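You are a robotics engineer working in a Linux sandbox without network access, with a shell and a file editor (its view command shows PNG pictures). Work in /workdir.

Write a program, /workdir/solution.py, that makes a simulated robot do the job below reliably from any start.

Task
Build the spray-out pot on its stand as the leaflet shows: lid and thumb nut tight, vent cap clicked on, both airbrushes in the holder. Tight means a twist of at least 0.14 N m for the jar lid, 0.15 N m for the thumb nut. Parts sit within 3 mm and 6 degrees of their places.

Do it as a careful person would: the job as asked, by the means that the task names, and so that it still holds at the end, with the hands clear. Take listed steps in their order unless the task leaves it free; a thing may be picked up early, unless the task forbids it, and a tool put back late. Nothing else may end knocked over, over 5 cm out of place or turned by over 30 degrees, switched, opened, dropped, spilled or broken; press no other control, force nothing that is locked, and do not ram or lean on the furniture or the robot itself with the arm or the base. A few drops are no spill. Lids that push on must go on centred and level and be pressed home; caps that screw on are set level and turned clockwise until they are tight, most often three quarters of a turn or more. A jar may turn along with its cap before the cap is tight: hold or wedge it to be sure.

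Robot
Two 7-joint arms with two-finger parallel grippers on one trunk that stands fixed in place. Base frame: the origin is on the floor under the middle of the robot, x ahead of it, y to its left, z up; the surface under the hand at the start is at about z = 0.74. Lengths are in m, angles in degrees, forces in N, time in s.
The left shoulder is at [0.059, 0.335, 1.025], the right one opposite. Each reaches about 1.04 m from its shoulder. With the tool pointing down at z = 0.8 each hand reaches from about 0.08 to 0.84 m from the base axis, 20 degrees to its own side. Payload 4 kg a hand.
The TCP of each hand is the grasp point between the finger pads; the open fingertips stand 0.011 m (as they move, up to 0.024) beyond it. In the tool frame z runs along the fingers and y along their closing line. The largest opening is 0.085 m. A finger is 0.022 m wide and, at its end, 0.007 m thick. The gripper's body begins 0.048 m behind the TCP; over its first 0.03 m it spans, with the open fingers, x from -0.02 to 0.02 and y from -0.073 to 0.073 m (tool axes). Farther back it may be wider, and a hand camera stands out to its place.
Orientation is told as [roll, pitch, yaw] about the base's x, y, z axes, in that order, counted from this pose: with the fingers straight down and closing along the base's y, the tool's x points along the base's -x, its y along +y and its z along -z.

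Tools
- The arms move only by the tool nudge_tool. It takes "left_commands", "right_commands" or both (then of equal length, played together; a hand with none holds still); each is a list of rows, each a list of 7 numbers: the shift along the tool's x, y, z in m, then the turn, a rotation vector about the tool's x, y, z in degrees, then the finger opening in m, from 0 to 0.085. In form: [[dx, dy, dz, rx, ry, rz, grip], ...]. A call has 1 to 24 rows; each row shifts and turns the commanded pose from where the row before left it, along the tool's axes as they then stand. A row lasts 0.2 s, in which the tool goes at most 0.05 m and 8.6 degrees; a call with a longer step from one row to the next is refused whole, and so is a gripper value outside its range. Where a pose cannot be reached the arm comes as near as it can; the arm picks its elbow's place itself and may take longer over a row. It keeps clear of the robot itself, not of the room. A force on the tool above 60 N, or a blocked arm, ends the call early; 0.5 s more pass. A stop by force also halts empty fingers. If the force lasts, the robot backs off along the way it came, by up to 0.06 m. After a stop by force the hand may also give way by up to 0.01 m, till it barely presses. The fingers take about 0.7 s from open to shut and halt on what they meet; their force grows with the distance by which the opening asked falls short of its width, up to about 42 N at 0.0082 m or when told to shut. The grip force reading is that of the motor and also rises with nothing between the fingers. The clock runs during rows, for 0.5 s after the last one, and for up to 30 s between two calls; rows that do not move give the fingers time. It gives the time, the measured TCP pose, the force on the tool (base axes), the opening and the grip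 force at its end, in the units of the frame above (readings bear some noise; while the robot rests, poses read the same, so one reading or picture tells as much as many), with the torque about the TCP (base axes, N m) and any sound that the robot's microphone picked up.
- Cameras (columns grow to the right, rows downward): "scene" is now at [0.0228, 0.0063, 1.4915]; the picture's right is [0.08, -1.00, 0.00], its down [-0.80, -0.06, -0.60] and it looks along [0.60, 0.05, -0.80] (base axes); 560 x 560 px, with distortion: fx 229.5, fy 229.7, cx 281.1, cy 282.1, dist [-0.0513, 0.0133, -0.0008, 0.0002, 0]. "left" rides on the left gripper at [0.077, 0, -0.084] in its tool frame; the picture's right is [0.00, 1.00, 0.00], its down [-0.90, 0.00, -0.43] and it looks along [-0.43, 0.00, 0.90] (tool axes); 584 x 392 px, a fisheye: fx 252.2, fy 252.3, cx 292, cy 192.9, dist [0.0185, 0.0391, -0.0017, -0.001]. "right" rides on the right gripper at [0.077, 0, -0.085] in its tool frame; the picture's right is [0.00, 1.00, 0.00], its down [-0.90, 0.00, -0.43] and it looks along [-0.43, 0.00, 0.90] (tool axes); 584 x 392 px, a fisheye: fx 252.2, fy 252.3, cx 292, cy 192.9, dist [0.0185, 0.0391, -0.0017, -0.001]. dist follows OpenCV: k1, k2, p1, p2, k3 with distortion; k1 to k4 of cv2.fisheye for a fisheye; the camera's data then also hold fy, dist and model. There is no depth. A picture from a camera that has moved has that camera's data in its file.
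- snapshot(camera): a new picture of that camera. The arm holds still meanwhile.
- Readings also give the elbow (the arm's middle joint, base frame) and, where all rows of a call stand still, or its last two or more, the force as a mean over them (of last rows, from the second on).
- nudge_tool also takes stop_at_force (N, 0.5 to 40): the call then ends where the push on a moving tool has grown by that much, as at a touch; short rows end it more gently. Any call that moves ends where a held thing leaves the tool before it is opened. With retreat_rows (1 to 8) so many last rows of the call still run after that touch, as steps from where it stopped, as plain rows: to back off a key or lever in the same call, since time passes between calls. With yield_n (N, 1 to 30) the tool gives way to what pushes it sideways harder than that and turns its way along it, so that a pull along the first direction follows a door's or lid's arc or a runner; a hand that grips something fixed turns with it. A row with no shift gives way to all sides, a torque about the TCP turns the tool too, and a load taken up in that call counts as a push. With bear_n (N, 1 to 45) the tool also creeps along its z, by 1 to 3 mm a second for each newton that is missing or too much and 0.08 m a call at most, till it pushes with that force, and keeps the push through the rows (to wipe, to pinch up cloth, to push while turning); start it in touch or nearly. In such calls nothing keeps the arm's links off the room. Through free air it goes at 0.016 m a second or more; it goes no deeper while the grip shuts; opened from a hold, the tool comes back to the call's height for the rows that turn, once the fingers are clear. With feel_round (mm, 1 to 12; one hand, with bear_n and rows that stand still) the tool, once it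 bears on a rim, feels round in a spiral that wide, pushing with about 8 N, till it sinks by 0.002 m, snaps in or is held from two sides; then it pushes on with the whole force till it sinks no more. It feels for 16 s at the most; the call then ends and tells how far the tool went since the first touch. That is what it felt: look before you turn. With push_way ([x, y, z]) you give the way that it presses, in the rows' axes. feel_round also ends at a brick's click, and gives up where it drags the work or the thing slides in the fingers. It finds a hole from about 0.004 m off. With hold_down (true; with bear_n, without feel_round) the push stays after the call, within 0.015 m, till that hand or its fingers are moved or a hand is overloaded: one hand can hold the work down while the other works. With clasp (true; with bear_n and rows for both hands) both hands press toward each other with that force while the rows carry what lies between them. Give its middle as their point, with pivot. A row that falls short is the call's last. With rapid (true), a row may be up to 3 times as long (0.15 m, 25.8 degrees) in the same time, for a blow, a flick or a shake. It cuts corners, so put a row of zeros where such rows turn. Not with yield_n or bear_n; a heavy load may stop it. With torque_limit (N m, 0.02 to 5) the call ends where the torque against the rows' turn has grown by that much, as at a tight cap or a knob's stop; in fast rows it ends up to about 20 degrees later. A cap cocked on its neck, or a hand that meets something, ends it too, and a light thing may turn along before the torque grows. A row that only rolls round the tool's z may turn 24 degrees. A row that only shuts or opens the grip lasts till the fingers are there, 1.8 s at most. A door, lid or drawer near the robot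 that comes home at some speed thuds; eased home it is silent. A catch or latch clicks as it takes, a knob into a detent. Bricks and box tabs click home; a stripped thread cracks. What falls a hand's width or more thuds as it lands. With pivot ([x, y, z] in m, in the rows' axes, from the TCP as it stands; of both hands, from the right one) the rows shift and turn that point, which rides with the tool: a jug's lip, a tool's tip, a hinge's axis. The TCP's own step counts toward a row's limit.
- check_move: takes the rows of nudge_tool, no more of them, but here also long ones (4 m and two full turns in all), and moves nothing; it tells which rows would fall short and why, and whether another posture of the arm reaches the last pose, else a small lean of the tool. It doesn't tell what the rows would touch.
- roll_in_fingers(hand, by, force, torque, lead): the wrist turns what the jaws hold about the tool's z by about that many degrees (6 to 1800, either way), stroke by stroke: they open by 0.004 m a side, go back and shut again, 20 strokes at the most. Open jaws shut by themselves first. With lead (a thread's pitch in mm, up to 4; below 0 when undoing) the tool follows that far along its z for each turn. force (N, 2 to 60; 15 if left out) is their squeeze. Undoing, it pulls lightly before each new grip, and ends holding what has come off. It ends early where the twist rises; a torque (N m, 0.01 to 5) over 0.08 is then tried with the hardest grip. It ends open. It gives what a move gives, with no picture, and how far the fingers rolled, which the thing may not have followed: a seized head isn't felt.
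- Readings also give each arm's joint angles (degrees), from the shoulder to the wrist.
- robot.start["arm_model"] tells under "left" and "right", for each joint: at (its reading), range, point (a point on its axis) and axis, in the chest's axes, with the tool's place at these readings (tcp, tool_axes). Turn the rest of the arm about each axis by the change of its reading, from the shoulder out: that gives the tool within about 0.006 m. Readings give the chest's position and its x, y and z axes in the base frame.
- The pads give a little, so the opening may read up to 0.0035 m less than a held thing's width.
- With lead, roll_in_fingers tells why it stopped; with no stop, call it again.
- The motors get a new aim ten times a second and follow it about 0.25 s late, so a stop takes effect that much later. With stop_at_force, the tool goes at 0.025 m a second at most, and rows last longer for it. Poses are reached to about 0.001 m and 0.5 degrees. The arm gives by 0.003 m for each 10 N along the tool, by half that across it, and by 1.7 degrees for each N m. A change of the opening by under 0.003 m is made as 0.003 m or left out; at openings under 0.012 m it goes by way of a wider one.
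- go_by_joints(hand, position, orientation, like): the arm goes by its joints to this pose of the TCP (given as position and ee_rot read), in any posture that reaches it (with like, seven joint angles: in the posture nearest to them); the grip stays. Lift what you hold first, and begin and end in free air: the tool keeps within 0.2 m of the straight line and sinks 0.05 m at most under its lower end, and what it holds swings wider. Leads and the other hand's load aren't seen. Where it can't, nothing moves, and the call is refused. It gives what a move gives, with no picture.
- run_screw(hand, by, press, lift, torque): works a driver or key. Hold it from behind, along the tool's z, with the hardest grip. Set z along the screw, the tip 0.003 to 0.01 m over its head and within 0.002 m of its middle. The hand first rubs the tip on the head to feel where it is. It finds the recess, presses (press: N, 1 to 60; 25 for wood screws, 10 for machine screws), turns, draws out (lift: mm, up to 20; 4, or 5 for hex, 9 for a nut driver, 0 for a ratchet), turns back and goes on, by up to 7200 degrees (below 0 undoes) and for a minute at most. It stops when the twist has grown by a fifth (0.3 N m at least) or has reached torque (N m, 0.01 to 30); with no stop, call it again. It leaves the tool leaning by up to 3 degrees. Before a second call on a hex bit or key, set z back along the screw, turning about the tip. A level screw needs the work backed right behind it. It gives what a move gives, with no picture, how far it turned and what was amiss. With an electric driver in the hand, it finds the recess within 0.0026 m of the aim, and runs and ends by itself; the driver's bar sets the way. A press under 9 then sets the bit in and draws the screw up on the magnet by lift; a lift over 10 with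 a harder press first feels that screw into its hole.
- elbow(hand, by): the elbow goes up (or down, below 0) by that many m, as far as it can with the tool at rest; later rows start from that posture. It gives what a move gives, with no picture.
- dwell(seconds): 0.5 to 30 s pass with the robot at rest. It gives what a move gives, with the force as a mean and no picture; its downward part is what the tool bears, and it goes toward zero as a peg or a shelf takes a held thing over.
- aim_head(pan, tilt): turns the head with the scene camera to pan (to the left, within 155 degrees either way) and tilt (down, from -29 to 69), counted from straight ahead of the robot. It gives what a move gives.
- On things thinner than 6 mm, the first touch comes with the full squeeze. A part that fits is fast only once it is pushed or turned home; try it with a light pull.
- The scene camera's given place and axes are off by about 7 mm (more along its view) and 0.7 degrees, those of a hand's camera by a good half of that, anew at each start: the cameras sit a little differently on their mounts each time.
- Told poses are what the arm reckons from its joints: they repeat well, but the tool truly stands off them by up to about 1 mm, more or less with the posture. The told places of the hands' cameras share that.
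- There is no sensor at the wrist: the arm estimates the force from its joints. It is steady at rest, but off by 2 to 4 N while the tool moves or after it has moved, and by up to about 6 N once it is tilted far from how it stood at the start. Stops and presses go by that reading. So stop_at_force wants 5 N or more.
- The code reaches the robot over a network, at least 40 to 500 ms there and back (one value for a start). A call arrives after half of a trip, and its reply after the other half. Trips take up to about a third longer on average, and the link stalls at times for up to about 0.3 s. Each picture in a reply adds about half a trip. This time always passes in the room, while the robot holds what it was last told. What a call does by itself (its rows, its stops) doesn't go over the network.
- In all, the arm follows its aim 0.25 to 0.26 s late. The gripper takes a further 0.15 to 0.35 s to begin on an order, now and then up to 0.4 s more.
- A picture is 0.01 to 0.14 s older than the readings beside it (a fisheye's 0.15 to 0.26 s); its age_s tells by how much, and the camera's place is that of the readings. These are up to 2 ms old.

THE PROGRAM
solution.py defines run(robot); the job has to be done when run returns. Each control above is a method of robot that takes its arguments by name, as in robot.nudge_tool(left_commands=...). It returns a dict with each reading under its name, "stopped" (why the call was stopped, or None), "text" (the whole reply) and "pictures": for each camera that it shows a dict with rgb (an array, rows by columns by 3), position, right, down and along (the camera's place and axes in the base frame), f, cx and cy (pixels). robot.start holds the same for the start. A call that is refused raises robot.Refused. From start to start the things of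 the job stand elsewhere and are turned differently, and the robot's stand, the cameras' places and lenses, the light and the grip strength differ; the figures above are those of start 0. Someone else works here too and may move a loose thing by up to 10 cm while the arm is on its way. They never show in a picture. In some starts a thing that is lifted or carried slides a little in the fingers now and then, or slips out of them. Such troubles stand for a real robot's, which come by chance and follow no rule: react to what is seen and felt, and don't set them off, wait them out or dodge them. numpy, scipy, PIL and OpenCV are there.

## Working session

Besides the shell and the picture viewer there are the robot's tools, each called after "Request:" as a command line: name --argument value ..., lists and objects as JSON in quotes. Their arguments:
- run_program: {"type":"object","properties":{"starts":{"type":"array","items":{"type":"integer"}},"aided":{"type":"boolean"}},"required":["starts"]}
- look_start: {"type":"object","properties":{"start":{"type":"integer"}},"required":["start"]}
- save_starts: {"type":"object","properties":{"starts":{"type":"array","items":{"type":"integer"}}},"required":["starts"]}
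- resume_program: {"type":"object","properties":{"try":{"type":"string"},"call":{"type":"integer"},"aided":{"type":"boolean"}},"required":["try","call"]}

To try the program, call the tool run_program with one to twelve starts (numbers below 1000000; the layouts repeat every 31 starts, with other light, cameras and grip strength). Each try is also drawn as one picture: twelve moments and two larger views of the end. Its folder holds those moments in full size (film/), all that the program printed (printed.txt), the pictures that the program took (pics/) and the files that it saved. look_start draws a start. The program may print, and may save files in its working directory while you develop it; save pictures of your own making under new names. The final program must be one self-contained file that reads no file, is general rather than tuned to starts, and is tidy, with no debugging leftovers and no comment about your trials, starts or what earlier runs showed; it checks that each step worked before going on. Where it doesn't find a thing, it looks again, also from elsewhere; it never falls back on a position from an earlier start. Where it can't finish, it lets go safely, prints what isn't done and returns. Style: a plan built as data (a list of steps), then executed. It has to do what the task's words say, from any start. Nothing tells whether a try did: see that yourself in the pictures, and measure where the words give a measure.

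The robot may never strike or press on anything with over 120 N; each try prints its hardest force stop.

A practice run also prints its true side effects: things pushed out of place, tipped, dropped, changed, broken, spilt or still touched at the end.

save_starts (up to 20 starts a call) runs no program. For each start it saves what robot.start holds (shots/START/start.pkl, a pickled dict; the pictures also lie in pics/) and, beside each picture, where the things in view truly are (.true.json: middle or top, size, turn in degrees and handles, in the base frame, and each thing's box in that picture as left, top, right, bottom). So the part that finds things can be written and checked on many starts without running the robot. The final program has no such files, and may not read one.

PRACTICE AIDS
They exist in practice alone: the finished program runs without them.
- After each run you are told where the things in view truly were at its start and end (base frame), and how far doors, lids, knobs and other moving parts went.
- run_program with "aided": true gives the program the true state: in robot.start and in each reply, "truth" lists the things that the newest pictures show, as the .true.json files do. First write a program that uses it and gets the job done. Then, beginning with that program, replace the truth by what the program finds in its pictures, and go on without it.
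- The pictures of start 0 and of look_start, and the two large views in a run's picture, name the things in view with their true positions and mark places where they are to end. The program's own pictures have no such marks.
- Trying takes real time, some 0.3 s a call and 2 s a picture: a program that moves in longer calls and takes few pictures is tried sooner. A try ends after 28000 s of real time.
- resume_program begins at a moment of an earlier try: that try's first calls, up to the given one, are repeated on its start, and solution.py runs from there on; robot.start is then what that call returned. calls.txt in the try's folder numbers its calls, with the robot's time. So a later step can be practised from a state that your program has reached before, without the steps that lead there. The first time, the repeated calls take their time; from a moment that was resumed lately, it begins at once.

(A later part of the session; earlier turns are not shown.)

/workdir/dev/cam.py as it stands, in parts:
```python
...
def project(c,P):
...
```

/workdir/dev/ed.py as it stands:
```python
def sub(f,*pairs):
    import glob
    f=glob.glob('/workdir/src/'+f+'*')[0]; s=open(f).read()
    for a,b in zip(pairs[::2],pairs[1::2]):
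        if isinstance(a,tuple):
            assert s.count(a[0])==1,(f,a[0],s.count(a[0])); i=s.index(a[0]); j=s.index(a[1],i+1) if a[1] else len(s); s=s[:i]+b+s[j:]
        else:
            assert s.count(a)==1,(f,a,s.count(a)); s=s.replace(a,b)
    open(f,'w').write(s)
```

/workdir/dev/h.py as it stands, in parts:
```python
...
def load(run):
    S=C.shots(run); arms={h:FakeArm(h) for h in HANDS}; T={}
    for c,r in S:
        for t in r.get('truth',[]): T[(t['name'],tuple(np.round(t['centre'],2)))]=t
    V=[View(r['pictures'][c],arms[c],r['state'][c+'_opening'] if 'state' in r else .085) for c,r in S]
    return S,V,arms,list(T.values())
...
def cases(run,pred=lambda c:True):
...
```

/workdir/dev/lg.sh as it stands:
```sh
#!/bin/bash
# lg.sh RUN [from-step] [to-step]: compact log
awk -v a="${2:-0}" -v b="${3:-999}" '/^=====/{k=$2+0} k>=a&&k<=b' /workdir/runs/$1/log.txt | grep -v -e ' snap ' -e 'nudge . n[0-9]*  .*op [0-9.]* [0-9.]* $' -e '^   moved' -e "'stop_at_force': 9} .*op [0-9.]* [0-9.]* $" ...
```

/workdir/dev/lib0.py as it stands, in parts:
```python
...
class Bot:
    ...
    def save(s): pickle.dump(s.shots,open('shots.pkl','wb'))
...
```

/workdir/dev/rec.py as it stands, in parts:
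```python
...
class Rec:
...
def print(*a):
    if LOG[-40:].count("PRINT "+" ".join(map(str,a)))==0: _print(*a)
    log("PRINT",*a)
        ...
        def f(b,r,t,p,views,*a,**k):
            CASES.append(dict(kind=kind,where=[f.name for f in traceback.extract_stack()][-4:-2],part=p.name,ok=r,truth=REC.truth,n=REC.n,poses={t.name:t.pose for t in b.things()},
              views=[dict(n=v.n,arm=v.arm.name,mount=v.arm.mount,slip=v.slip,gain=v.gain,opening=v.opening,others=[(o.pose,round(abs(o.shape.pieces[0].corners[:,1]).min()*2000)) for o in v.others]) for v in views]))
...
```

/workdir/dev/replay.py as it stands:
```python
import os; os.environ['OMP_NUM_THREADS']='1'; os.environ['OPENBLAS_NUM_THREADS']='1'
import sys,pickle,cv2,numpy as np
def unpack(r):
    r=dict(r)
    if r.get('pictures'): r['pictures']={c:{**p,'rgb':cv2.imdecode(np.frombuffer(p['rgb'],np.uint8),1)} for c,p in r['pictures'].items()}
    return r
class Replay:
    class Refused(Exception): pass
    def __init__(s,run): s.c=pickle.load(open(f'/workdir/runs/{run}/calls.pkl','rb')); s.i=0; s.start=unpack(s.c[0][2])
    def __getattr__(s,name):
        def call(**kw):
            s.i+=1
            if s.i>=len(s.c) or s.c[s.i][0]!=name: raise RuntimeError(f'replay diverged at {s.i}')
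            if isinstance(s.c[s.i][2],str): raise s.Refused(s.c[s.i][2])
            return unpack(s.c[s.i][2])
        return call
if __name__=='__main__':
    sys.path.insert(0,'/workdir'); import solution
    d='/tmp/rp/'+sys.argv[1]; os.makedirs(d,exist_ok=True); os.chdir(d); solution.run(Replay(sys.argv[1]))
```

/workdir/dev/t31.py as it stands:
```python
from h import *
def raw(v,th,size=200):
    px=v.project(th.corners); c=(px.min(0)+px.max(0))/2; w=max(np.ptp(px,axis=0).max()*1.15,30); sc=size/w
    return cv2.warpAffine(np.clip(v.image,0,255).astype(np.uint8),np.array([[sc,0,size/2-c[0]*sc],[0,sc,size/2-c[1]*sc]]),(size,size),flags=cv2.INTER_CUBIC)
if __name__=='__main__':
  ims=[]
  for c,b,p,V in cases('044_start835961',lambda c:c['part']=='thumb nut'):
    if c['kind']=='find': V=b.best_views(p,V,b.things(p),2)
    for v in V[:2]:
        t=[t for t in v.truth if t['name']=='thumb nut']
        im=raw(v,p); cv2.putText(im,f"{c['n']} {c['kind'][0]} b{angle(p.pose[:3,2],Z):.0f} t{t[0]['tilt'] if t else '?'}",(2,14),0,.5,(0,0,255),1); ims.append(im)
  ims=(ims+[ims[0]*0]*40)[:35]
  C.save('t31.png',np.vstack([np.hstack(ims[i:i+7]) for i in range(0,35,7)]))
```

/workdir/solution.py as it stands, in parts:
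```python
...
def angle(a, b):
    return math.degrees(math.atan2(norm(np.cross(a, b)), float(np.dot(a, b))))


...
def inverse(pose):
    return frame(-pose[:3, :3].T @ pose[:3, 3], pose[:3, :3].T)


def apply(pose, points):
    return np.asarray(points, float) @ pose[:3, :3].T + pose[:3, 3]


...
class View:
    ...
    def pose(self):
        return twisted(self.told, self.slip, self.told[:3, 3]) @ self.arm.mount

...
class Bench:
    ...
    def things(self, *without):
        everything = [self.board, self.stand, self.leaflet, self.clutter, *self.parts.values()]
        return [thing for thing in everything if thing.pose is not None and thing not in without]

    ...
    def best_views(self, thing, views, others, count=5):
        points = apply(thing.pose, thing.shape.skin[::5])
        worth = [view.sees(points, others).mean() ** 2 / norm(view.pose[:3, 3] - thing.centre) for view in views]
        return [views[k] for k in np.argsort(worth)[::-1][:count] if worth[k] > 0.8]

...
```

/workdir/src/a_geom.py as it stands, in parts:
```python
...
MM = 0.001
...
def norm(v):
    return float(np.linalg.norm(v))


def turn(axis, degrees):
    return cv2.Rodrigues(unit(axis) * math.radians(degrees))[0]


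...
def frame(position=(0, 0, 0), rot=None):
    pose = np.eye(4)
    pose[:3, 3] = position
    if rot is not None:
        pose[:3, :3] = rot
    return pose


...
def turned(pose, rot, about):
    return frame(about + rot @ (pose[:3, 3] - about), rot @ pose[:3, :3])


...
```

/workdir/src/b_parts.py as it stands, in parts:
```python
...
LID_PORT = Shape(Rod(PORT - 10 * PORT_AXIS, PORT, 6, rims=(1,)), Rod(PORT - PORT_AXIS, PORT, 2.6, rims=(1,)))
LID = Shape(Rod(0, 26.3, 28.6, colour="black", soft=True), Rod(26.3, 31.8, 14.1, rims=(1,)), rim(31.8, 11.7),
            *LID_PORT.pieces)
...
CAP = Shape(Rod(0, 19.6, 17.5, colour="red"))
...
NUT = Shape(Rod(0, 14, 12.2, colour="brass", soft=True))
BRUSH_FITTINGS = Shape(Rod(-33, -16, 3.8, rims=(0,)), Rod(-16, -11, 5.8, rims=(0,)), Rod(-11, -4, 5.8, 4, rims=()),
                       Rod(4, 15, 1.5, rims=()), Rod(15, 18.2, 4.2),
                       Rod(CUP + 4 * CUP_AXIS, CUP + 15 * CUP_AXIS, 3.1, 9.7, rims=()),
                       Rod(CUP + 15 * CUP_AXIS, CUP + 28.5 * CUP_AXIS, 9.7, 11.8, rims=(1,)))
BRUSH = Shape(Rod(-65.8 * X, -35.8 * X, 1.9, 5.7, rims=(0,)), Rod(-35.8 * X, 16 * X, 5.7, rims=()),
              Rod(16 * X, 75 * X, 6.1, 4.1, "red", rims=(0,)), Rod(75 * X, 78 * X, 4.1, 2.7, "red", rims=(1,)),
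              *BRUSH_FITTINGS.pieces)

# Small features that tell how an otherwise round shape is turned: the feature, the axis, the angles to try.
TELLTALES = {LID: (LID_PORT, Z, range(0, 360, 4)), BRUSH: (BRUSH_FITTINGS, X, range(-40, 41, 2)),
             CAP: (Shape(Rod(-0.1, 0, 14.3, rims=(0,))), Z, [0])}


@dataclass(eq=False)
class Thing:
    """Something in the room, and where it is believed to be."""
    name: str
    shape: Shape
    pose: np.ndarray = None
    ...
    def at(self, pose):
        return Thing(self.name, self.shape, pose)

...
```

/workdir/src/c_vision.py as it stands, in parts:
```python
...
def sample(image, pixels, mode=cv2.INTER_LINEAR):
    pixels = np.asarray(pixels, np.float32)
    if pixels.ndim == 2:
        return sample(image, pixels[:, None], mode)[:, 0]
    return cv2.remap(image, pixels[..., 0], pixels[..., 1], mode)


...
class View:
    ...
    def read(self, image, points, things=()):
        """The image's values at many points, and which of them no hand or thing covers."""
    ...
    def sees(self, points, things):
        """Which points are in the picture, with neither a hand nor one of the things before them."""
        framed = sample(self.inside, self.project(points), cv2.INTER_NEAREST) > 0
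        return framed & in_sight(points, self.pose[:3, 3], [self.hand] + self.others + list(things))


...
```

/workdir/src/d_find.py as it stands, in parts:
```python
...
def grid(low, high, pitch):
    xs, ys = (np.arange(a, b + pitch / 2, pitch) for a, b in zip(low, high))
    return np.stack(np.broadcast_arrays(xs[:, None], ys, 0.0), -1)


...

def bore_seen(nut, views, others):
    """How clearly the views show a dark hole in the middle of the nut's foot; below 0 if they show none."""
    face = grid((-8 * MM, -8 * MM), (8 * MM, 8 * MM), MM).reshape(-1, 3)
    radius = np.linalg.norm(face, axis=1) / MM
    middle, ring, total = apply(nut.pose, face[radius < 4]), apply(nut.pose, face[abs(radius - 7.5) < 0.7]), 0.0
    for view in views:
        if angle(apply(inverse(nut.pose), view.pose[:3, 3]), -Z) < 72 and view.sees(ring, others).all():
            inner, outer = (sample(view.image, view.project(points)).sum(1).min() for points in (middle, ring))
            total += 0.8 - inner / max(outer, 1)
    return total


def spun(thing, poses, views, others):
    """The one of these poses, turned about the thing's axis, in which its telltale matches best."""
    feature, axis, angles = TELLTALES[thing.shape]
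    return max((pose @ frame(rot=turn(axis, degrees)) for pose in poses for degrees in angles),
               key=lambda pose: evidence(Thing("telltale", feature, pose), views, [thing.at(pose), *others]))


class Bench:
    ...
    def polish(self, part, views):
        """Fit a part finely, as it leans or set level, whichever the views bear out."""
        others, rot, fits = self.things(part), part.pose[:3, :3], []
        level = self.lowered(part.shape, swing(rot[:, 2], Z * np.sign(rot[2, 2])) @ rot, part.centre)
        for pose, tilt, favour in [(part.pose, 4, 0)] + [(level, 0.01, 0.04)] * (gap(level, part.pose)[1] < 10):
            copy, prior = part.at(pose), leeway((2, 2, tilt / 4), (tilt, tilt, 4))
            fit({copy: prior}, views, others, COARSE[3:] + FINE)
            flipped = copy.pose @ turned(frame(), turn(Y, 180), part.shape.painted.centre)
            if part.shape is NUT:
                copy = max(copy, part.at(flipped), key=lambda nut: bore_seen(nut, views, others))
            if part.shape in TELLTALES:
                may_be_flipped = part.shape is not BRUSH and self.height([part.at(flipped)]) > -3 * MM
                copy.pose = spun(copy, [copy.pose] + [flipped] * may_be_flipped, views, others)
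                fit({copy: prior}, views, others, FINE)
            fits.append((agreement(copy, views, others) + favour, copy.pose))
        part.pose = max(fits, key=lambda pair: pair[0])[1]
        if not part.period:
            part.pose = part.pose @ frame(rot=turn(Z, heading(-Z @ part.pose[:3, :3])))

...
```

Request:
run_program --starts '[513885,67408,39900,190707]' --aided true

```text
start 513885: the program ran to its end; ended at 2395 s after 1353 calls; force stops 0; side effects: none; picture: runs/045_start513885/film.png
truly, at the start (base frame, m): jar middle [0.774, 0.27, 0.78], turned -34.0 degrees; splash guard middle [0.645, 0.294, 0.765], turned -19.0 degrees; vent filter middle [0.519, 0.1, 0.754], turned 51.0 degrees; square post middle [0.758, -0.25, 0.8], turned -90.0 degrees; holder bar middle [0.696, 0.099, 0.754], turned -105.0 degrees; red-handled airbrush middle [0.616, -0.175, 0.78], turned -90.0 degrees; red-handled airbrush middle [0.616, -0.245, 0.78], turned -90.0 degrees; jar lid middle [0.559, 0.188, 0.763], turned -167.0 degrees; vent cap middle [0.792, -0.001, 0.756], turned 17.0 degrees; thumb nut middle [0.775, 0.102, 0.753], turned 73.0 degrees; pot stand middle [0.613, 0.0, 0.765], turned -90.0 degrees; pot board middle [0.658, 0.0, 0.751], turned -90.0 degrees; ink middle [0.538, -0.495, 0.777], turned -90.0 degrees; fixative middle [0.608, -0.53, 0.777], turned -90.0 degrees; thinner middle [0.543, -0.565, 0.777], turned -90.0 degrees
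truly, at the end (base frame, m): jar middle [0.593, 0.085, 0.792], turned 34.0 degrees; square post middle [0.693, -0.207, 0.753], turned 3.0 degrees; holder bar middle [0.676, 0.12, 0.754], turned -107.0 degrees; red-handled airbrush middle [0.589, -0.149, 0.78], turned -95.0 degrees; red-handled airbrush middle [0.587, -0.219, 0.78], turned -95.0 degrees; jar lid middle [0.591, 0.086, 0.833], turned -95.0 degrees; vent cap middle [0.593, 0.085, 0.853], turned 10.0 degrees; thumb nut middle [0.754, 0.121, 0.753], turned 72.0 degrees; ink middle [0.538, -0.495, 0.777], turned -90.0 degrees; thinner middle [0.543, -0.565, 0.777], turned -90.0 degrees; pad box middle [0.573, 0.505, 0.754], turned -2.0 degrees; fixative middle [0.608, -0.53, 0.777], turned -90.0 degrees; polish tin middle [0.563, 0.585, 0.753], turned -90.0 degrees; folded white t-shirt middle [0.403, -0.71, 0.771], turned -89.0 degrees; lacquer bottle middle [0.598, 0.665, 0.777], turned -90.0 degrees; folded white t-shirt middle [0.413, -0.706, 0.75], turned -91.0 degrees
truly, parts that move: brown carton right wall turns from 90 (shut) to 0 (open) degrees: 2 at the start, 2 to 2 on the way, 2 at the end; brown carton right top flap turns from 90 (shut) to 0 (open) degrees: -0 at the start, -0 to -0 on the way, -0 at the end
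upset jar 90
set the jar into the stand's ring: the jar has slipped out of the fingers
upset splash guard 180
hang the splash guard into the jar: the splash guard has slid in the fingers
upset lid 90
upset filter 180
upset vent cap 0
click the vent cap on: the vent cap is not to be seen
upset post 90
set the post into its socket: the post has slipped out of the fingers
set the post into its socket: the post is not to be seen
FAILED set the post into its socket
NOT DONE

start 67408: the program ran to its end; ended at 1955 s after 1066 calls; force stops 0; side effects: none; picture: runs/045_start67408/film.png
truly, at the start (base frame, m): jar middle [0.706, 0.242, 0.78], turned 112.0 degrees; splash guard middle [0.429, 0.155, 0.759], turned -95.0 degrees; vent filter middle [0.681, 0.181, 0.754], turned 16.0 degrees; square post middle [0.708, -0.3, 0.8], turned -90.0 degrees; holder bar middle [0.665, -0.007, 0.754], turned -67.0 degrees; red-handled airbrush middle [0.566, -0.225, 0.78], turned -90.0 degrees; red-handled airbrush middle [0.566, -0.295, 0.78], turned -90.0 degrees; jar lid middle [0.569, 0.122, 0.763], turned -101.0 degrees; vent cap middle [0.692, 0.124, 0.756], turned 170.0 degrees; thumb nut middle [0.726, -0.262, 0.753], turned 171.0 degrees; pad box middle [0.523, 0.455, 0.754], turned -2.0 degrees; pot stand middle [0.563, -0.05, 0.765], turned -90.0 degrees; polish tin middle [0.513, 0.535, 0.753], turned -90.0 degrees; pot board middle [0.608, -0.05, 0.751], turned -90.0 degrees; lacquer bottle middle [0.548, 0.615, 0.777], turned -90.0 degrees
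truly, at the end (base frame, m): jar middle [0.568, 0.009, 0.792], turned -81.0 degrees; square post middle [0.709, -0.301, 0.8], turned -90.0 degrees; holder bar middle [0.667, -0.008, 0.754], turned -67.0 degrees; red-handled airbrush middle [0.568, -0.225, 0.78], turned -95.0 degrees; red-handled airbrush middle [0.568, -0.295, 0.78], turned -95.0 degrees; jar lid middle [0.566, 0.009, 0.833], turned -95.0 degrees; vent cap middle [0.568, 0.009, 0.853], turned -178.0 degrees; thumb nut middle [0.727, -0.263, 0.753], turned 171.0 degrees; ink middle [0.488, -0.545, 0.777], turned -90.0 degrees; thinner middle [0.493, -0.615, 0.777], turned -90.0 degrees; polish tin middle [0.513, 0.535, 0.753], turned -90.0 degrees; pad box middle [0.523, 0.455, 0.754], turned -2.0 degrees; fixative middle [0.558, -0.58, 0.777], turned -90.0 degrees; lacquer bottle middle [0.548, 0.615, 0.777], turned -90.0 degrees; touch-up bottle middle [0.543, 0.685, 0.777], turned -90.0 degrees; brown carton right top flap middle [0.445, 0.675, 0.744], turned to -0.0 degrees (shut 90.0, open 0.0)
truly, parts that move: brown carton right top flap turns from 90 (shut) to 0 (open) degrees: -0 at the start, -0 to -0 on the way, -0 at the end; brown carton right wall turns from 90 (shut) to 0 (open) degrees: 2 at the start, 2 to 2 on the way, 2 at the end
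upset jar 180
upset splash guard 180
upset lid 177
upset filter 90
upset vent cap 90
click the vent cap on: the vent cap does not click on
click the vent cap on: the vent cap does not go home
click the vent cap on: the vent cap does not click on
FAILED click the vent cap on
NOT DONE

start 39900: the program ran to its end; ended at 1356 s after 837 calls; force stops 0; side effects: none; picture: runs/045_start39900/film.png
truly, at the start (base frame, m): jar middle [0.728, 0.356, 0.78], turned -111.0 degrees; splash guard middle [0.554, 0.326, 0.765], turned 165.0 degrees; vent filter middle [0.529, 0.041, 0.754], turned 85.0 degrees; square post middle [0.758, -0.2, 0.8], turned -90.0 degrees; holder bar middle [0.728, 0.08, 0.754], turned -90.0 degrees; red-handled airbrush middle [0.616, -0.125, 0.78], turned -90.0 degrees; red-handled airbrush middle [0.485, -0.126, 0.749], turned -22.0 degrees; jar lid middle [0.531, 0.221, 0.763], turned -116.0 degrees; vent cap middle [0.696, 0.187, 0.756], turned -111.0 degrees; thumb nut middle [0.768, 0.003, 0.753], turned 9.0 degrees; pot stand middle [0.613, 0.05, 0.765], turned -90.0 degrees; pot board middle [0.658, 0.05, 0.751], turned -90.0 degrees; pad box middle [0.573, 0.555, 0.754], turned -2.0 degrees; ink middle [0.538, -0.445, 0.777], turned -90.0 degrees; polish tin middle [0.563, 0.635, 0.753], turned -90.0 degrees; fixative middle [0.608, -0.48, 0.777], turned -90.0 degrees
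truly, at the end (base frame, m): jar middle [0.613, 0.112, 0.792], turned -41.0 degrees; splash guard middle [0.614, 0.112, 0.819], turned 23.0 degrees; vent filter middle [0.529, 0.041, 0.754], turned 84.0 degrees; square post middle [0.758, -0.2, 0.8], turned -90.0 degrees; holder bar middle [0.728, 0.08, 0.754], turned -90.0 degrees; red-handled airbrush middle [0.616, -0.124, 0.78], turned -90.0 degrees; red-handled airbrush middle [0.485, -0.126, 0.749], turned -22.0 degrees; jar lid middle [0.344, 0.279, 0.767], turned -4.0 degrees; vent cap middle [0.696, 0.187, 0.756], turned -111.0 degrees; thumb nut middle [0.768, 0.003, 0.753], turned 9.0 degrees; thinner middle [0.543, -0.515, 0.777], turned -90.0 degrees; ink middle [0.538, -0.445, 0.777], turned -90.0 degrees; fixative middle [0.608, -0.48, 0.777], turned -90.0 degrees; pad box middle [0.573, 0.555, 0.754], turned -2.0 degrees; folded white t-shirt middle [0.403, -0.66, 0.771], turned -89.0 degrees; folded white t-shirt middle [0.413, -0.656, 0.75], turned -91.0 degrees
truly, parts that move: brown carton right wall turns from 90 (shut) to 0 (open) degrees: 2 at the start, 2 to 2 on the way, 2 at the end
upset jar 90
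upset splash guard 180
upset lid 177
set the lid on the jar: the fingers did not close on the lid
set the lid on the jar: the lid is not to be seen
FAILED set the lid on the jar
NOT DONE

start 190707: the program ran to its end; ended at 1710 s after 884 calls; force stops 0; side effects: none; picture: runs/045_start190707/film.png
truly, at the start (base frame, m): jar middle [0.732, 0.286, 0.78], turned -162.0 degrees; splash guard middle [0.514, 0.205, 0.765], turned 106.0 degrees; vent filter middle [0.482, 0.043, 0.754], turned 44.0 degrees; square post middle [0.708, -0.2, 0.8], turned -90.0 degrees; holder bar middle [0.726, 0.18, 0.754], turned 108.0 degrees; red-handled airbrush middle [0.592, -0.279, 0.751], turned -90.0 degrees; red-handled airbrush middle [0.566, -0.194, 0.78], turned -90.0 degrees; jar lid middle [0.522, 0.295, 0.763], turned 171.0 degrees; vent cap middle [0.617, 0.227, 0.756], turned -144.0 degrees; thumb nut middle [0.697, -0.001, 0.753], turned 110.0 degrees; pad box middle [0.523, 0.555, 0.754], turned -2.0 degrees; pot stand middle [0.563, 0.05, 0.765], turned -90.0 degrees; pot board middle [0.608, 0.05, 0.751], turned -90.0 degrees; polish tin middle [0.513, 0.635, 0.753], turned -90.0 degrees; ink middle [0.488, -0.445, 0.777], turned -90.0 degrees
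truly, at the end (base frame, m): jar middle [0.563, 0.113, 0.792], turned 74.0 degrees; vent filter middle [0.563, 0.112, 0.851], turned -51.0 degrees; square post middle [0.708, -0.2, 0.8], turned -90.0 degrees; holder bar middle [0.726, 0.18, 0.754], turned 108.0 degrees; red-handled airbrush middle [0.594, -0.281, 0.751], turned -135.0 degrees; red-handled airbrush middle [0.566, -0.194, 0.78], turned -95.0 degrees; jar lid middle [0.561, 0.113, 0.833], turned -90.0 degrees; vent cap middle [0.562, 0.258, 0.756], turned 17.0 degrees; thumb nut middle [0.697, -0.001, 0.753], turned 110.0 degrees; thinner middle [0.493, -0.515, 0.777], turned -90.0 degrees; ink middle [0.488, -0.445, 0.777], turned -90.0 degrees; fixative middle [0.558, -0.48, 0.777], turned -90.0 degrees; pad box middle [0.523, 0.555, 0.754], turned -2.0 degrees; polish tin middle [0.513, 0.635, 0.753], turned -90.0 degrees; folded white t-shirt middle [0.353, -0.66, 0.771], turned -89.0 degrees; folded white t-shirt middle [0.363, -0.656, 0.75], turned -91.0 degrees
upset jar 89
upset splash guard 147
upset lid 90
upset filter 180
upset vent cap 90
click the vent cap on: the vent cap does not go home
click the vent cap on: the vent cap does not go home
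click the vent cap on: the vent cap does not go home
click the vent cap on: the vent cap does not go home
FAILED click the vent cap on
NOT DONE
```

```bash
cd /workdir && cp dev/solution_043.py solution.py; for s in 67408 513885; do echo == $s; W=150 bash dev/lg.sh 045_start$s 7 7 | grep -v -e "CHOOSE.*None" -e elbow -e "SHOWS \['pick" | sed -e 's/np.float64//g' -e 's/err \[[^]]*\]//' | cut -c1-135 | head -34; done; cd dev; cat > t35.py <<'E'
from h import *
from t31 import raw
ims=[]
for run in ('045_start190707','045_start67408','045_start513885'):
  k=0
  for c,b,p,V in cases(run,lambda c:c['part']=='vent cap' and c['kind']=='find' and c['ok']):
    k+=1
    if k>4: break
    for v in b.best_views(p,V,b.things(p),3):
        t=[t for t in v.truth if t['name']=='vent cap']
        im=raw(v,p,150); cv2.putText(im,f"{c['n']} b{angle(p.pose[:3,2],Z):.0f} t{t[0]['tilt'] if t else '?'} f{angle(apply(inverse(p.pose),v.pose[:3,3]),-Z):.0f}",(2,14),0,.42,(0,0,255),1); ims.append(im)
ims=(ims+[ims[0]*0]*40)[:36]
C.save('t35.png',np.vstack([np.hstack(ims[i:i+9]) for i in range(0,36,9)]))
E
python3 t35.py
```

```text
== 67408
===== 7.0 725 t 1338.0
UPSET vent cap now 0.0007046569100926576 goal 180
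CHOOSE vent cap left cost 4.5 open 0.057 take-tilt 24 give-tilt 66 tool [-2.5 -4.3 35. ]
  #744 t1378.4 nudge l n14 {'stop_at_force': 6} [0.6834, 0.1399, 0.7683] [-0.2, 66.3, 89.7] F [4.3, -0.1, 4.6] op 0.0348 29.1 stopped i
FIND vent cap True [683.5 124.  763.9] tilt 90.0 yaw 91.4 [(0.76), (0.76), (0.76)]  true tilt 90 yaw
UPSET vent cap now 90 goal 180
CHOOSE vent cap left cost 4.6 open 0.057 take-tilt 45 give-tilt 45 tool [-9.9  0.  -5.9]
  #776 t1436.7 nudge l n14 {'stop_at_force': 6} [0.6842, 0.1235, 0.7726] [-0.1, -45.1, -89.8] F [2.0, 0.5, 2.1] op 0.0348 28.4 stopped 
FIND vent cap True [684.3 113.2 746.3] tilt 0.0 yaw 4.2 [(0.86), (0.1), (0.08)]  true tilt 0 yaw 15.
UPSET vent cap now 0 goal 180
CHOOSE vent cap left cost 4.8 open 0.057 take-tilt 24 give-tilt 66 tool [-2.5 -4.3 35. ]
  #812 t1510.5 nudge l n14 {'stop_at_force': 6} [0.6835, 0.14, 0.7686] [0.0, 66.0, 90.3] F [4.3, 1.3, 3.5] op 0.0352 28.2 stopped in ro
FIND vent cap True [678.3 123.2 764.7] tilt 90.1 yaw 90.1 [(0.76), (0.76), (0.76)]  true tilt 90 yaw
UPSET vent cap now 90 goal 180
CHOOSE vent cap left cost 4.6 open 0.057 take-tilt 45 give-tilt 45 tool [-9.9  0.  -5.9]
  #844 t1570.5 nudge l n14 {'stop_at_force': 6} [0.6841, 0.1245, 0.7713] [0.2, -45.0, -90.0] F [1.6, 1.0, 2.2] op 0.0356 28.9 stopped i
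===== 7 846 t 1573.7
FIND vent cap True [683.3 113.3 746.3] tilt 0.0 yaw -10.4 [(0.87), (0.22), (0.22)]  true tilt 0 yaw 
CHOOSE vent cap left cost 0.5 open 0.057 take-tilt 0 give-tilt 0 tool [ 0.   0.  32.5]
SHOWS ['insert'] vent cap True [0.64, 0.66] [562.1  11.4 870.4] tilt 1.0 yaw -30.1  true tilt 0 yaw -174.0
  #882 t1632.2 nudge l n14 {'stop_at_force': 6} [0.5631, 0.0117, 0.8775] [-0.3, -0.6, 150.8] F [0.4, -0.6, 3.8] op 0.0356 28.9 
INSERTED vent cap proud -4.0
SHOWS ['check'] vent cap True [0.7, 0.69] [562.3  11.5 844.6] tilt 4.9 yaw -40.2  true tilt 0 yaw -174.0
   JUMP vent cap [ 0.7 -0.5  4.2] [  0.3   5.  -10.8] 1.3s
CHECK vent cap True [-0.  -0.3  0.2]
  #891 t1644.8 nudge l n8 {'stop_at_force': 6} [0.5643, 0.0117, 0.8878] [0.2, -0.4, 150.3] F [-0.4, 1.3, 1.3] op 0.0116 0.1 stopped in 
  #892 t1647.1 nudge l n8 {'bear_n': 15} [0.5651, 0.0113, 0.8864] [0.2, -0.1, 150.3] F [-3.3, 2.0, 14.2] op 0.0116 0.0 heard: snap
  #893 t1649.3 nudge l n8 {'bear_n': 4} [0.5644, 0.0115, 0.8866] [0.2, -0.3, 150.4] F [-1.3, 0.4, 4.3] op 0.0116 0.0 
SHOWS ['check'] vent cap True [0.67, 0.63] [562.2  11.4 843.3] tilt 5.1 yaw -0.1  true tilt 0 yaw -174.0
CHECK vent cap False [-0.5 -0.1 -1.1]
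PRINT click the vent cap on: the vent cap does not click on
CHOOSE vent cap left cost 0.9 open 0.057 take-tilt 5 give-tilt 0 tool [ 0.   0.  32.5]
SHOWS ['insert'] vent cap True [0.61, 0.51] [563.4  12.1 871.6] tilt 0.3 yaw 0.8  true tilt 5 yaw -173.0
  #920 t1689.5 nudge l n15 {'stop_at_force': 6} [0.5622, 0.0118, 0.891] [0.0, -0.3, 165.3] F [-0.3, -1.2, -0.6] op 0.0356 29.2 stopped 
== 513885
===== 7.0 659 t 1211.3
UPSET vent cap now 0.0008489070135665782 goal 90
CHOOSE vent cap left cost 6.3 open 0.057 take-tilt 45 give-tilt 45 tool [-4.9  8.6 25.9]
  #671 t1235.3 nudge l n12  [0.7723, -0.0291, 0.8102] [39.8, -22.8, -145.1] F [0.7, 1.0, 2.5] op 0.0 28.6 stopped in row 10 (left hand)
UPSET TROUBLE the vent cap has slipped out of the fingers
  #675 t1241.4 nudge l n9 {'stop_at_force': 15} [0.767, 0.0021, 0.8425] [39.8, -22.7, -145.1] F [1.7, -0.5, 1.1] op 0.0118 0.0 
FIND vent cap False [783.9 -40.7 757.9] tilt 39.2 yaw -68.7 [(0.25), (0.25), (0.25)]  true tilt 0
SHOWS ['search'] vent cap False [0.0, 0.05, 0.0] [784.3 -40.9 758.4] tilt 40.7 yaw -68.8  true tilt 0 yaw -4.0
SHOWS ['search'] post True [0.42, 0.0, 0.0] [ 757.7 -249.8  745.8] tilt 0.0 yaw -0.7  true tilt 0 yaw -90.0
SHOWS ['search'] holder bar True [0.71, 0.78, 0.8] [696.1  99.  745.8] tilt 0.0 yaw -14.9  true tilt 0 yaw -105.0
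FIND vent cap False none [(0.32), (0.32), (0.32)]  5.2s
SHOWS ['search'] first airbrush True [0.55, 0.0, 0.0] [ 610.2 -174.   780. ] tilt 6.5 yaw -0.2  true tilt 7 yaw -91.0
SHOWS ['search'] second airbrush True [0.64, 0.0, 0.0] [ 610.2 -244.1  780. ] tilt 6.6 yaw -0.3  true tilt 7 yaw -91.0
SHOWS ['search'] thumb nut True [0.76, 0.73, 0.7] [775.  101.9 745.8] tilt 0.0 yaw 33.3  true tilt 0 yaw 73.0
UPSET TROUBLE the vent cap is not to be seen
SHOWS ['search'] post True [0.45, 0.0, 0.0] [ 757.7 -249.8  745.8] tilt 0.0 yaw -0.7  true tilt 0 yaw -90.0
SHOWS ['search'] holder bar True [0.72, 0.8, 0.81] [696.1  99.  745.8] tilt 0.0 yaw -14.9  true tilt 0 yaw -105.0
FIND vent cap False none [(0.33), (0.33), (0.33)]  4.3s
SHOWS ['search'] first airbrush True [0.56, 0.0, 0.0] [ 610.2 -174.   780. ] tilt 6.5 yaw -0.2  true tilt 7 yaw -91.0
SHOWS ['search'] second airbrush True [0.64, 0.0, 0.0] [ 610.2 -244.1  780. ] tilt 6.6 yaw -0.3  true tilt 7 yaw -91.0
SHOWS ['search'] thumb nut True [0.74, 0.69, 0.73] [775.  101.9 745.8] tilt 0.0 yaw 33.3  true tilt 0 yaw 73.0
UPSET TROUBLE the vent cap is not to be seen
SHOWS ['search'] post True [0.45, 0.0, 0.0] [ 757.7 -249.8  745.8] tilt 0.0 yaw -0.7  true tilt 0 yaw -90.0
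SHOWS ['search'] holder bar True [0.72, 0.79, 0.81] [696.1  99.  745.8] tilt 0.0 yaw -14.9  true tilt 0 yaw -105.0
FIND vent cap False none [(0.31), (0.31), (0.31)]  6.0s
SHOWS ['search'] first airbrush True [0.56, 0.0, 0.0] [ 610.2 -174.   780. ] tilt 6.5 yaw -0.2  true tilt 7 yaw -91.0
SHOWS ['search'] second airbrush True [0.65, 0.0, 0.0] [ 610.2 -244.1  780. ] tilt 6.6 yaw -0.3  true tilt 7 yaw -91.0
SHOWS ['search'] thumb nut True [0.75, 0.75, 0.72] [775.  101.9 745.8] tilt 0.0 yaw 33.3  true tilt 0 yaw 73.0
UPSET TROUBLE the vent cap is not to be seen
===== 7 801 t 1456.0
SHOWS ['search'] post True [0.45, 0.0, 0.0] [ 757.7 -249.8  745.8] tilt 0.0 yaw -0.7  true tilt 0 yaw -90.0
SHOWS ['search'] holder bar True [0.71, 0.8, 0.82] [696.1  99.  745.8] tilt 0.0 yaw -14.9  true tilt 0 yaw -105.0
FIND vent cap False none [(0.45), (0.45), (0.45)]  2.7s
SHOWS ['search'] first airbrush True [0.58, 0.0, 0.0] [ 610.2 -174.   780. ] tilt 6.5 yaw -0.2  true tilt 7 yaw -91.0
```

View /workdir/pics/t35.png

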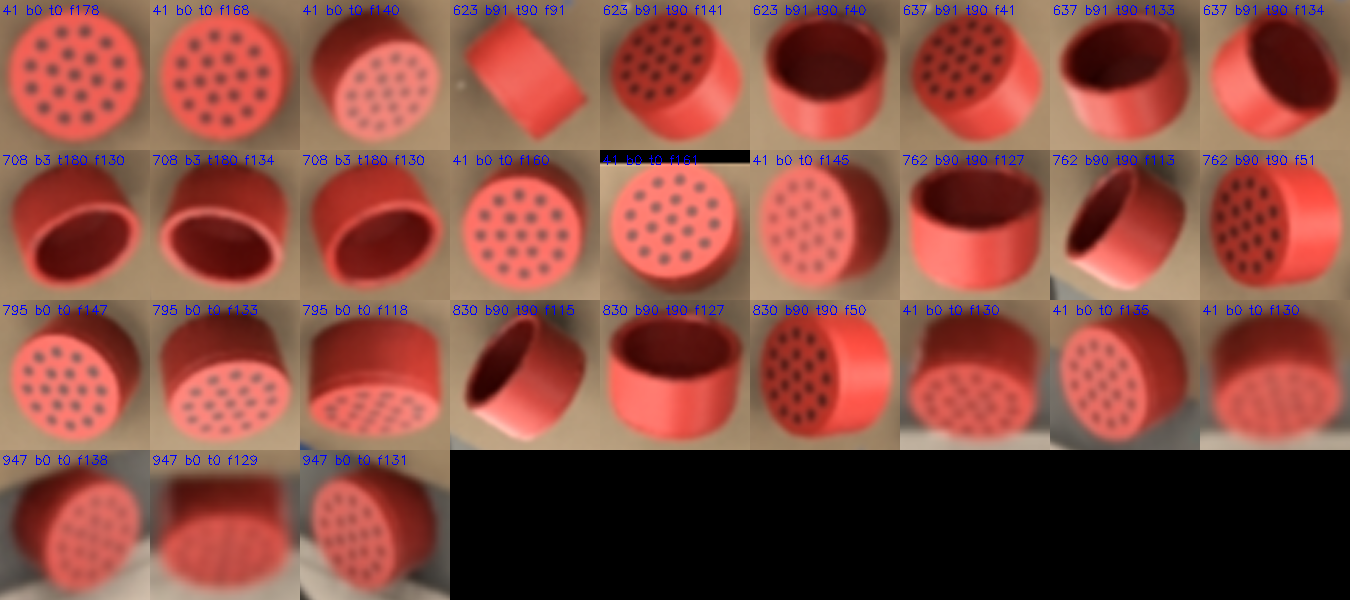

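```bash
cd /workdir && F='grep -v -e CHOOSE.*None -e elbow -e search'; W=170 bash dev/lg.sh 045_start513885 7 8 | $F | sed -e 's/np.float64//g' | cut -c1-160 | awk 'NR>13' | head -32; echo; echo == lid; W=170 bash dev/lg.sh 045_start39900 3 3 | $F | sed -e 's/np.float64//g' | cut -c1-160 | head -22; python3 - <<'E'
import pickle
C=pickle.load(open('/workdir/runs/045_start513885/calls.pkl','rb')); last={}
for n,(k,kw,r) in enumerate(C):
    if isinstance(r,dict) and k=='snapshot':
        for t in r.get('truth',[]):
            if t['name'] in('pot board','vent cap'):
                v=tuple(round(x/3,3) for x in t['centre'])
                if last.get(t['name'])!=v: print(n,t['name'],t['centre'],t['yaw'],end='; '); last[t['name']]=v
E
```

```text
UPSET TROUBLE the vent cap is not to be seen
===== 7 801 t 1456.0
FIND vent cap False none [(0.45), (0.45), (0.45)]  2.7s
PRINT click the vent cap on: the vent cap is not to be seen
FIND vent cap False none [(0.45), (0.45), (0.45)]  2.7s
PRINT click the vent cap on: the vent cap is not to be seen
FIND vent cap False none [(0.48), (0.45), (0.45)]  3.1s
PRINT click the vent cap on: the vent cap is not to be seen
FIND vent cap True [815.8 -33.1 740. ] tilt 0.0 yaw -23.6 [(0.53), (0.45), (0.45)] err [-0.2 -0.1 -0.2] true tilt 0 yaw -4.0 3.5s
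CHOOSE vent cap right cost 4.0 open 0.057 take-tilt 24 give-tilt 24 tool [-4.3 -2.5 35. ]
SHOWS ['pick'] vent cap True [0.88] [816.  -32.6 740. ] tilt 0.0 yaw -23.6 err [ 0.   0.4 -0.2] true tilt 0 yaw -4.0
SHOWS ['insert'] vent cap True [0.81, 0.72] [612.   62.2 871.2] tilt 2.0 yaw 0.8 err [0.3 0.4 1. ] true tilt 2 yaw 17.0
  #965 t1715.6 nudge r n14 {'stop_at_force': 6} [0.6073, 0.0595, 0.8798] [0.1, 26.1, -150.2] F [1.5, 0.4, 1.4] op 0.0348 38.7 stopped in row 14 (right hand): TO
INSERTED vent cap proud 1.2
SHOWS ['check'] vent cap True [0.83, 0.77] [612.8  63.1 845.1] tilt 1.0 yaw -0.2 err [-0.3  0.9  0.9] true tilt 0 yaw 16.0
CHECK vent cap True [0.6 0.6 0.4]
  #976 t1732.0 nudge l n8 {'stop_at_force': 6} [0.6131, 0.0636, 0.888] [0.2, -0.3, -149.9] F [0.4, 0.6, 4.8] op 0.0118 0.0 
  #977 t1734.2 nudge l n8 {'bear_n': 15} [0.6132, 0.0631, 0.8869] [0.2, 0.1, -150.0] F [-2.4, 0.9, 15.1] op 0.0118 0.4 heard: snap
  #978 t1736.5 nudge l n8 {'bear_n': 4} [0.6129, 0.0633, 0.8872] [0.1, 0.1, -150.0] F [0.4, -0.4, 4.0] op 0.0118 0.1 
SHOWS ['check'] vent cap True [0.63, 0.71] [612.8  62.3 843.2] tilt 0.4 yaw 0.3 err [-0.2  0.4 -0. ] true tilt 0 yaw 16.0
   JUMP vent cap [ 0.1 -0.5 -1.9] [-1.3  0.4  0.2] 0.4s
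CHECK vent cap True [ 0.3 -0.  -1.5]
===== 8.0 985 t 1745.1
UPSET post now 0.0010485435259267872 goal 90
CHOOSE post right cost 7.0 open 0.038 take-tilt 61 give-tilt 33 tool [ -4.8 -15.6  51. ]
SHOWS ['pick'] post True [0.51] [ 757.7 -249.6  745.8] tilt 0.2 yaw -2.1 err [-0.1  0.2 -0.5] true tilt 0 yaw -90.0
UPSET TROUBLE the right arm was stopped: it fell short
  #998 t1785.7 nudge r n4 {'stop_at_force': 15} [0.7502, -0.2651, 0.8034] [12.4, 59.6, -93.5] F [2.6, 1.1, -7.5] op 0.0159 40.5 
  #999 t1788.5 nudge r n10 {'stop_at_force': 15} [0.7458, -0.2642, 0.8335] [13.3, 60.0, -92.7] F [-0.3, -1.4, -13.8] op 0.0155 41.0 
UPSET post now 0 goal 90
CHOOSE post right cost 1.1 open 0.000 take-tilt 61 give-tilt 33 tool [ -4.8 -15.6  51. ]
  #1005 t1802.0 nudge r n16 {'stop_at_force': 6} [0.7291, -0.1187, 0.7741] [15.4, -30.0, -90.5] F [-0.6, -1.2, 0.1] op 0.0141 41.1 

== lid
===== 3.0 416 t 716.8
UPSET lid now 0.0005111416357685501 goal 180
CHOOSE lid left cost 3.9 open 0.079 take-tilt 30 give-tilt 62 tool [ 4.9  1.8 22.1]
SHOWS ['pick'] lid True [0.63] [532.1 220.5 746.1] tilt 0.2 yaw -26.0 err [-1.1  0.6  0.5] true tilt 0 yaw -116.0
  #433 t753.6 nudge l n14 {'stop_at_force': 6} [0.5547, 0.2597, 0.7833] [36.3, 54.6, 121.0] F [0.3, -1.5, 0.0] op 0.0568 34.8 stopped in row 14 (left hand): TOU
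FIND lid True [570.8 237.9 775.6] tilt 90.4 yaw 2.2 [(0.52), (0.49), (0.2)] err [-0.   1.2  0.4] true tilt 90 yaw -178.0 1.2s
UPSET lid now 90 goal 180
CHOOSE lid left cost 5.1 open 0.079 take-tilt 39 give-tilt 60 tool [ 4.5 -7.9  7.8]
SHOWS ['pick'] lid True [0.61] [570.9 238.  775.6] tilt 90.4 yaw 1.3 err [0.3 1.4 0.4] true tilt 90 yaw -178.0
  #472 t814.2 nudge l n14 {'stop_at_force': 6} [0.5749, 0.265, 0.7726] [0.1, 60.3, 89.9] F [0.0, -0.4, -0.4] op 0.0579 34.6 stopped in row 14 (left hand): TOUCH
FIND lid True [575.6 255.6 779.6] tilt 177.0 yaw -113.6 [(0.61), (0.1), (0.08)] err [3.  4.1 0.1] true tilt 177 yaw 117.0 2.1s
UPSET lid now 177 goal 180
===== 3 496 t 846.7
FIND lid True [575.5 255.6 779.7] tilt 176.7 yaw 21.6 [(0.69), (0.3), (0.13)] err [-0.5  1.   0.5] true tilt 177 yaw 117.0 3.1s
CHOOSE lid left cost 3.5 open 0.079 take-tilt 27 give-tilt 60 tool [-2.6  4.5  3.9]
SHOWS ['pick'] lid True [0.67] [575.5 255.4 779.8] tilt 176.7 yaw 21.6 err [-0.4  0.7  0.5] true tilt 177 yaw 117.0
  #528 t904.8 nudge l n14 {'stop_at_force': 6} [0.5756, 0.2689, 0.7804] [0.0, -59.9, -90.2] F [0.4, -0.5, 1.6] op 0.0576 35.3 stopped in row 14 (left hand): TOU
FIND lid True [568.5 274.6 774.5] tilt 90.0 yaw -7.8 [(0.6), (0.53), (0.22)] err [ 1.8  0.5 -2.9] true tilt 90 yaw 173.0 1.6s
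CHOOSE lid left cost 4.0 open 0.079 take-tilt 46 give-tilt 45 tool [ 7.4  0.  20.4]
SHOWS ['pick'] lid True [0.54] [568.3 273.7 774.7] tilt 90.1 yaw -7.3 err [ 1.8 -0.5 -2.7] true tilt 90 yaw 173.0
PRINT set the lid on the jar: the fingers did not close on the lid
  #560 t951.8 nudge l n9 {'stop_at_force': 15} [0.5686, 0.2305, 0.8202] [-14.9, 44.2, -107.5] F [0.1, 0.6, 1.8] op 0.0744 0.1 
5 vent cap [0.792, -0.001, 0.756] 17.0; 8 pot board [0.658, 0.0, 0.751] -90.0; 679 vent cap [0.816, -0.033, 0.75] -4.0; 959 vent cap [0.612, 0.062, 0.88] 17.0; 969 vent cap [0.613, 0.062, 0.854] 16.0; 981 vent cap [0.613, 0.062, 0.853] 16.0; 1011 vent cap [0.593, 0.085, 0.853] 10.0; 1011 pot board [0.637, 0.022, 0.751] -92.0; 
```

```bash
cd /workdir && sed -n '/def find_board/,/def find_leaflet/p' src/d_find.py; sed -n '/    def grip/,/^$/p' src/e_arm.py; python3 - <<'E'
exec(open('/workdir/dev/ed.py').read())
sub('b',('# Small features that tell','\n\n\n@dataclass(eq=False)\nclass Thing'),'''# Small features that tell how an otherwise round shape is turned: the feature, the axis, the angles to try.
TELLTALES = {LID: (LID_PORT, Z, range(0, 360, 4)), BRUSH: (BRUSH_FITTINGS, X, range(-40, 41, 2))}
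# Shapes whose foot is told from their top by its dark hollow: the radii (mm) of the foot's middle and of
# the face around it, and the percentile of the brightness by which the two are compared.
HOLLOWS = {NUT: (4, 7.5, 0), CAP: (10, 15.8, 70)}''')
sub('d',('def bore_seen','def spun('),'''def hollow_seen(thing, views, others):
    """How clearly the views show a dark hollow in the thing's foot; below 0 if they show none."""
    inner, outer, percentile = HOLLOWS[thing.shape]
    face = grid((-outer, -outer), (outer, outer), 1).reshape(-1, 3)
    radius, points, total = np.linalg.norm(face, axis=1), apply(thing.pose, face * MM), 0.0
    zones = points[radius < inner], points[abs(radius - outer) < 0.7]
    for view in views:
        if angle(apply(inverse(thing.pose), view.pose[:3, 3]), -Z) < 72 and view.sees(zones[0], others).all():
            middle, ring = (np.percentile(sample(view.image, view.project(zone)).sum(1), percentile) for zone in zones)
            total += 0.8 - middle / max(ring, 1)
    return total


''','''            if part.shape is NUT:
                copy = max(copy, part.at(flipped), key=lambda nut: bore_seen(nut, views, others))
''','''            if part.shape in HOLLOWS:
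                copy = max(copy, part.at(flipped), key=lambda thing: hollow_seen(thing, views, others))
''')
E
cd dev; cat > t36.py <<'E'
from h import *
runs=[f.split('/')[-2] for f in sorted(glob.glob('/workdir/runs/0[34]*/cases.pkl'))]
lo={'thumb nut':[],'vent cap':[]}
for run in runs:
    for c,b,p,V in cases(run,lambda c:c['part'] in lo and c['kind']=='find' and c['ok']):
        O=b.things(p); V=b.best_views(p,V,O); fl=p.pose@turned(frame(),turn(Y,180),p.shape.centre)
        A,B=[[round(float(d),2) for v in V if (d:=hollow_seen(p.at(q),[v],O))] for q in (p.pose,fl)]
        if c['n']>60 and p.shape is CAP: print(run[9:],c['n'],round(angle(p.pose[:3,2],Z)),A,B)
        elif c['n']<60: lo[p.name]+=B
for k,v in lo.items(): print(k,len(v),np.percentile(v,[0,50,90,99,100]))
E
python3 t36.py
```

```text
    def find_board(self, views):
        """Look for a warm rectangle with the grey stand on it. Tells whether there is one."""
        def areas(local):
            plate, board = within(local, -PLATE[:2] / 2, PLATE[:2] / 2), within(local, BOARD_LOW, BOARD_HIGH)
            border = within(local, BOARD_LOW - 0.04, BOARD_HIGH + 0.04) & ~board
            return (0.5, board & ~plate), (-0.25, plate), (-0.25, border)

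        self.board.pose = self.stand.pose = self.clutter.pose = match_warmth(views, areas)
        return self.board.pose is not None

    def find_stand(self, views):
        """Look for the stand by itself, once it has been moved on the board."""
        def areas(local):
            plate, around = (within(local, -PLATE[:2] / 2 - more, PLATE[:2] / 2 + more) for more in (0, 0.03))
            return (-0.5, plate), (0.5, around & ~plate)

        before, others = self.stand.pose, self.things(self.stand)
        copy = self.stand.at(match_warmth(views, areas))
        if copy.pose is not None:
            fit({copy: leeway((20, 20, 0.3), (0.01, 0.01, 5))}, views, others, WIDE + COARSE + FINE)
            if agreement(copy, views, others) > 0.45:
                self.stand.pose = copy.pose
                self.carry_along(self.stand, before)
        self.stand_moved = False

    def calibrate(self, views):
        """Fit board, stand and the cameras' mounts together. Tells whether the views agree with the result."""
        for view in views:
            self.balance(view)
        priors = {thing: leeway((20, 20, 3), (0.01, 0.01, 3)) for thing in (self.board, self.stand)}
        fit(priors, views, passes=WIDE + COARSE + FINE, slip=True, mounts=True)
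        fit(priors, views, passes=FINE[2:], slip=True, mounts=True, pads=True)
        self.clutter.pose = self.board.pose
        return agreement(self.stand, views, [self.board]) > 0.5

    def find_leaflet(self, views):
    def grip(self, part, width):
        self.jaws(0)
        if abs(self.opening - width) > 0.004:
            part.doubtful = part.support is None
            raise Trouble(f"the fingers did not close on the {part.name}")
        self.load, self.hold, self.width = part, inverse(self.aim) @ part.pose, self.opening
        self.heard, self.balked = "", False

24 141 1 [] [-0.17, -0.19, -0.19, -0.19]
21711 291 0 [] [-0.19, -0.17, -0.16, -0.18]
28144 295 0 [] [-0.17, -0.17, -0.16, -0.16]
190707 623 91 [0.3] [-0.08]
190707 637 91 [-0.07] [0.41, 0.3]
190707 708 3 [] [0.45, 0.49, 0.37, 0.13]
190707 768 4 [] [0.41, 0.44, 0.32, 0.14]
190707 830 3 [] [0.42, 0.32, 0.39, 0.08]
513885 947 0 [] [-0.18, -0.08, -0.2, -0.16, -0.12]
67408 762 90 [-0.09] [0.22, 0.4]
67408 795 0 [] [-0.18, -0.18, -0.17, -0.18]
67408 830 90 [-0.11] [0.39, 0.21]
67408 862 0 [] [-0.18, -0.18, -0.17, -0.18]
thumb nut 221 [-0.79  -0.38  -0.24  -0.166 -0.14 ]
vent cap 224 [-0.23 -0.18 -0.17 -0.13 -0.13]
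```

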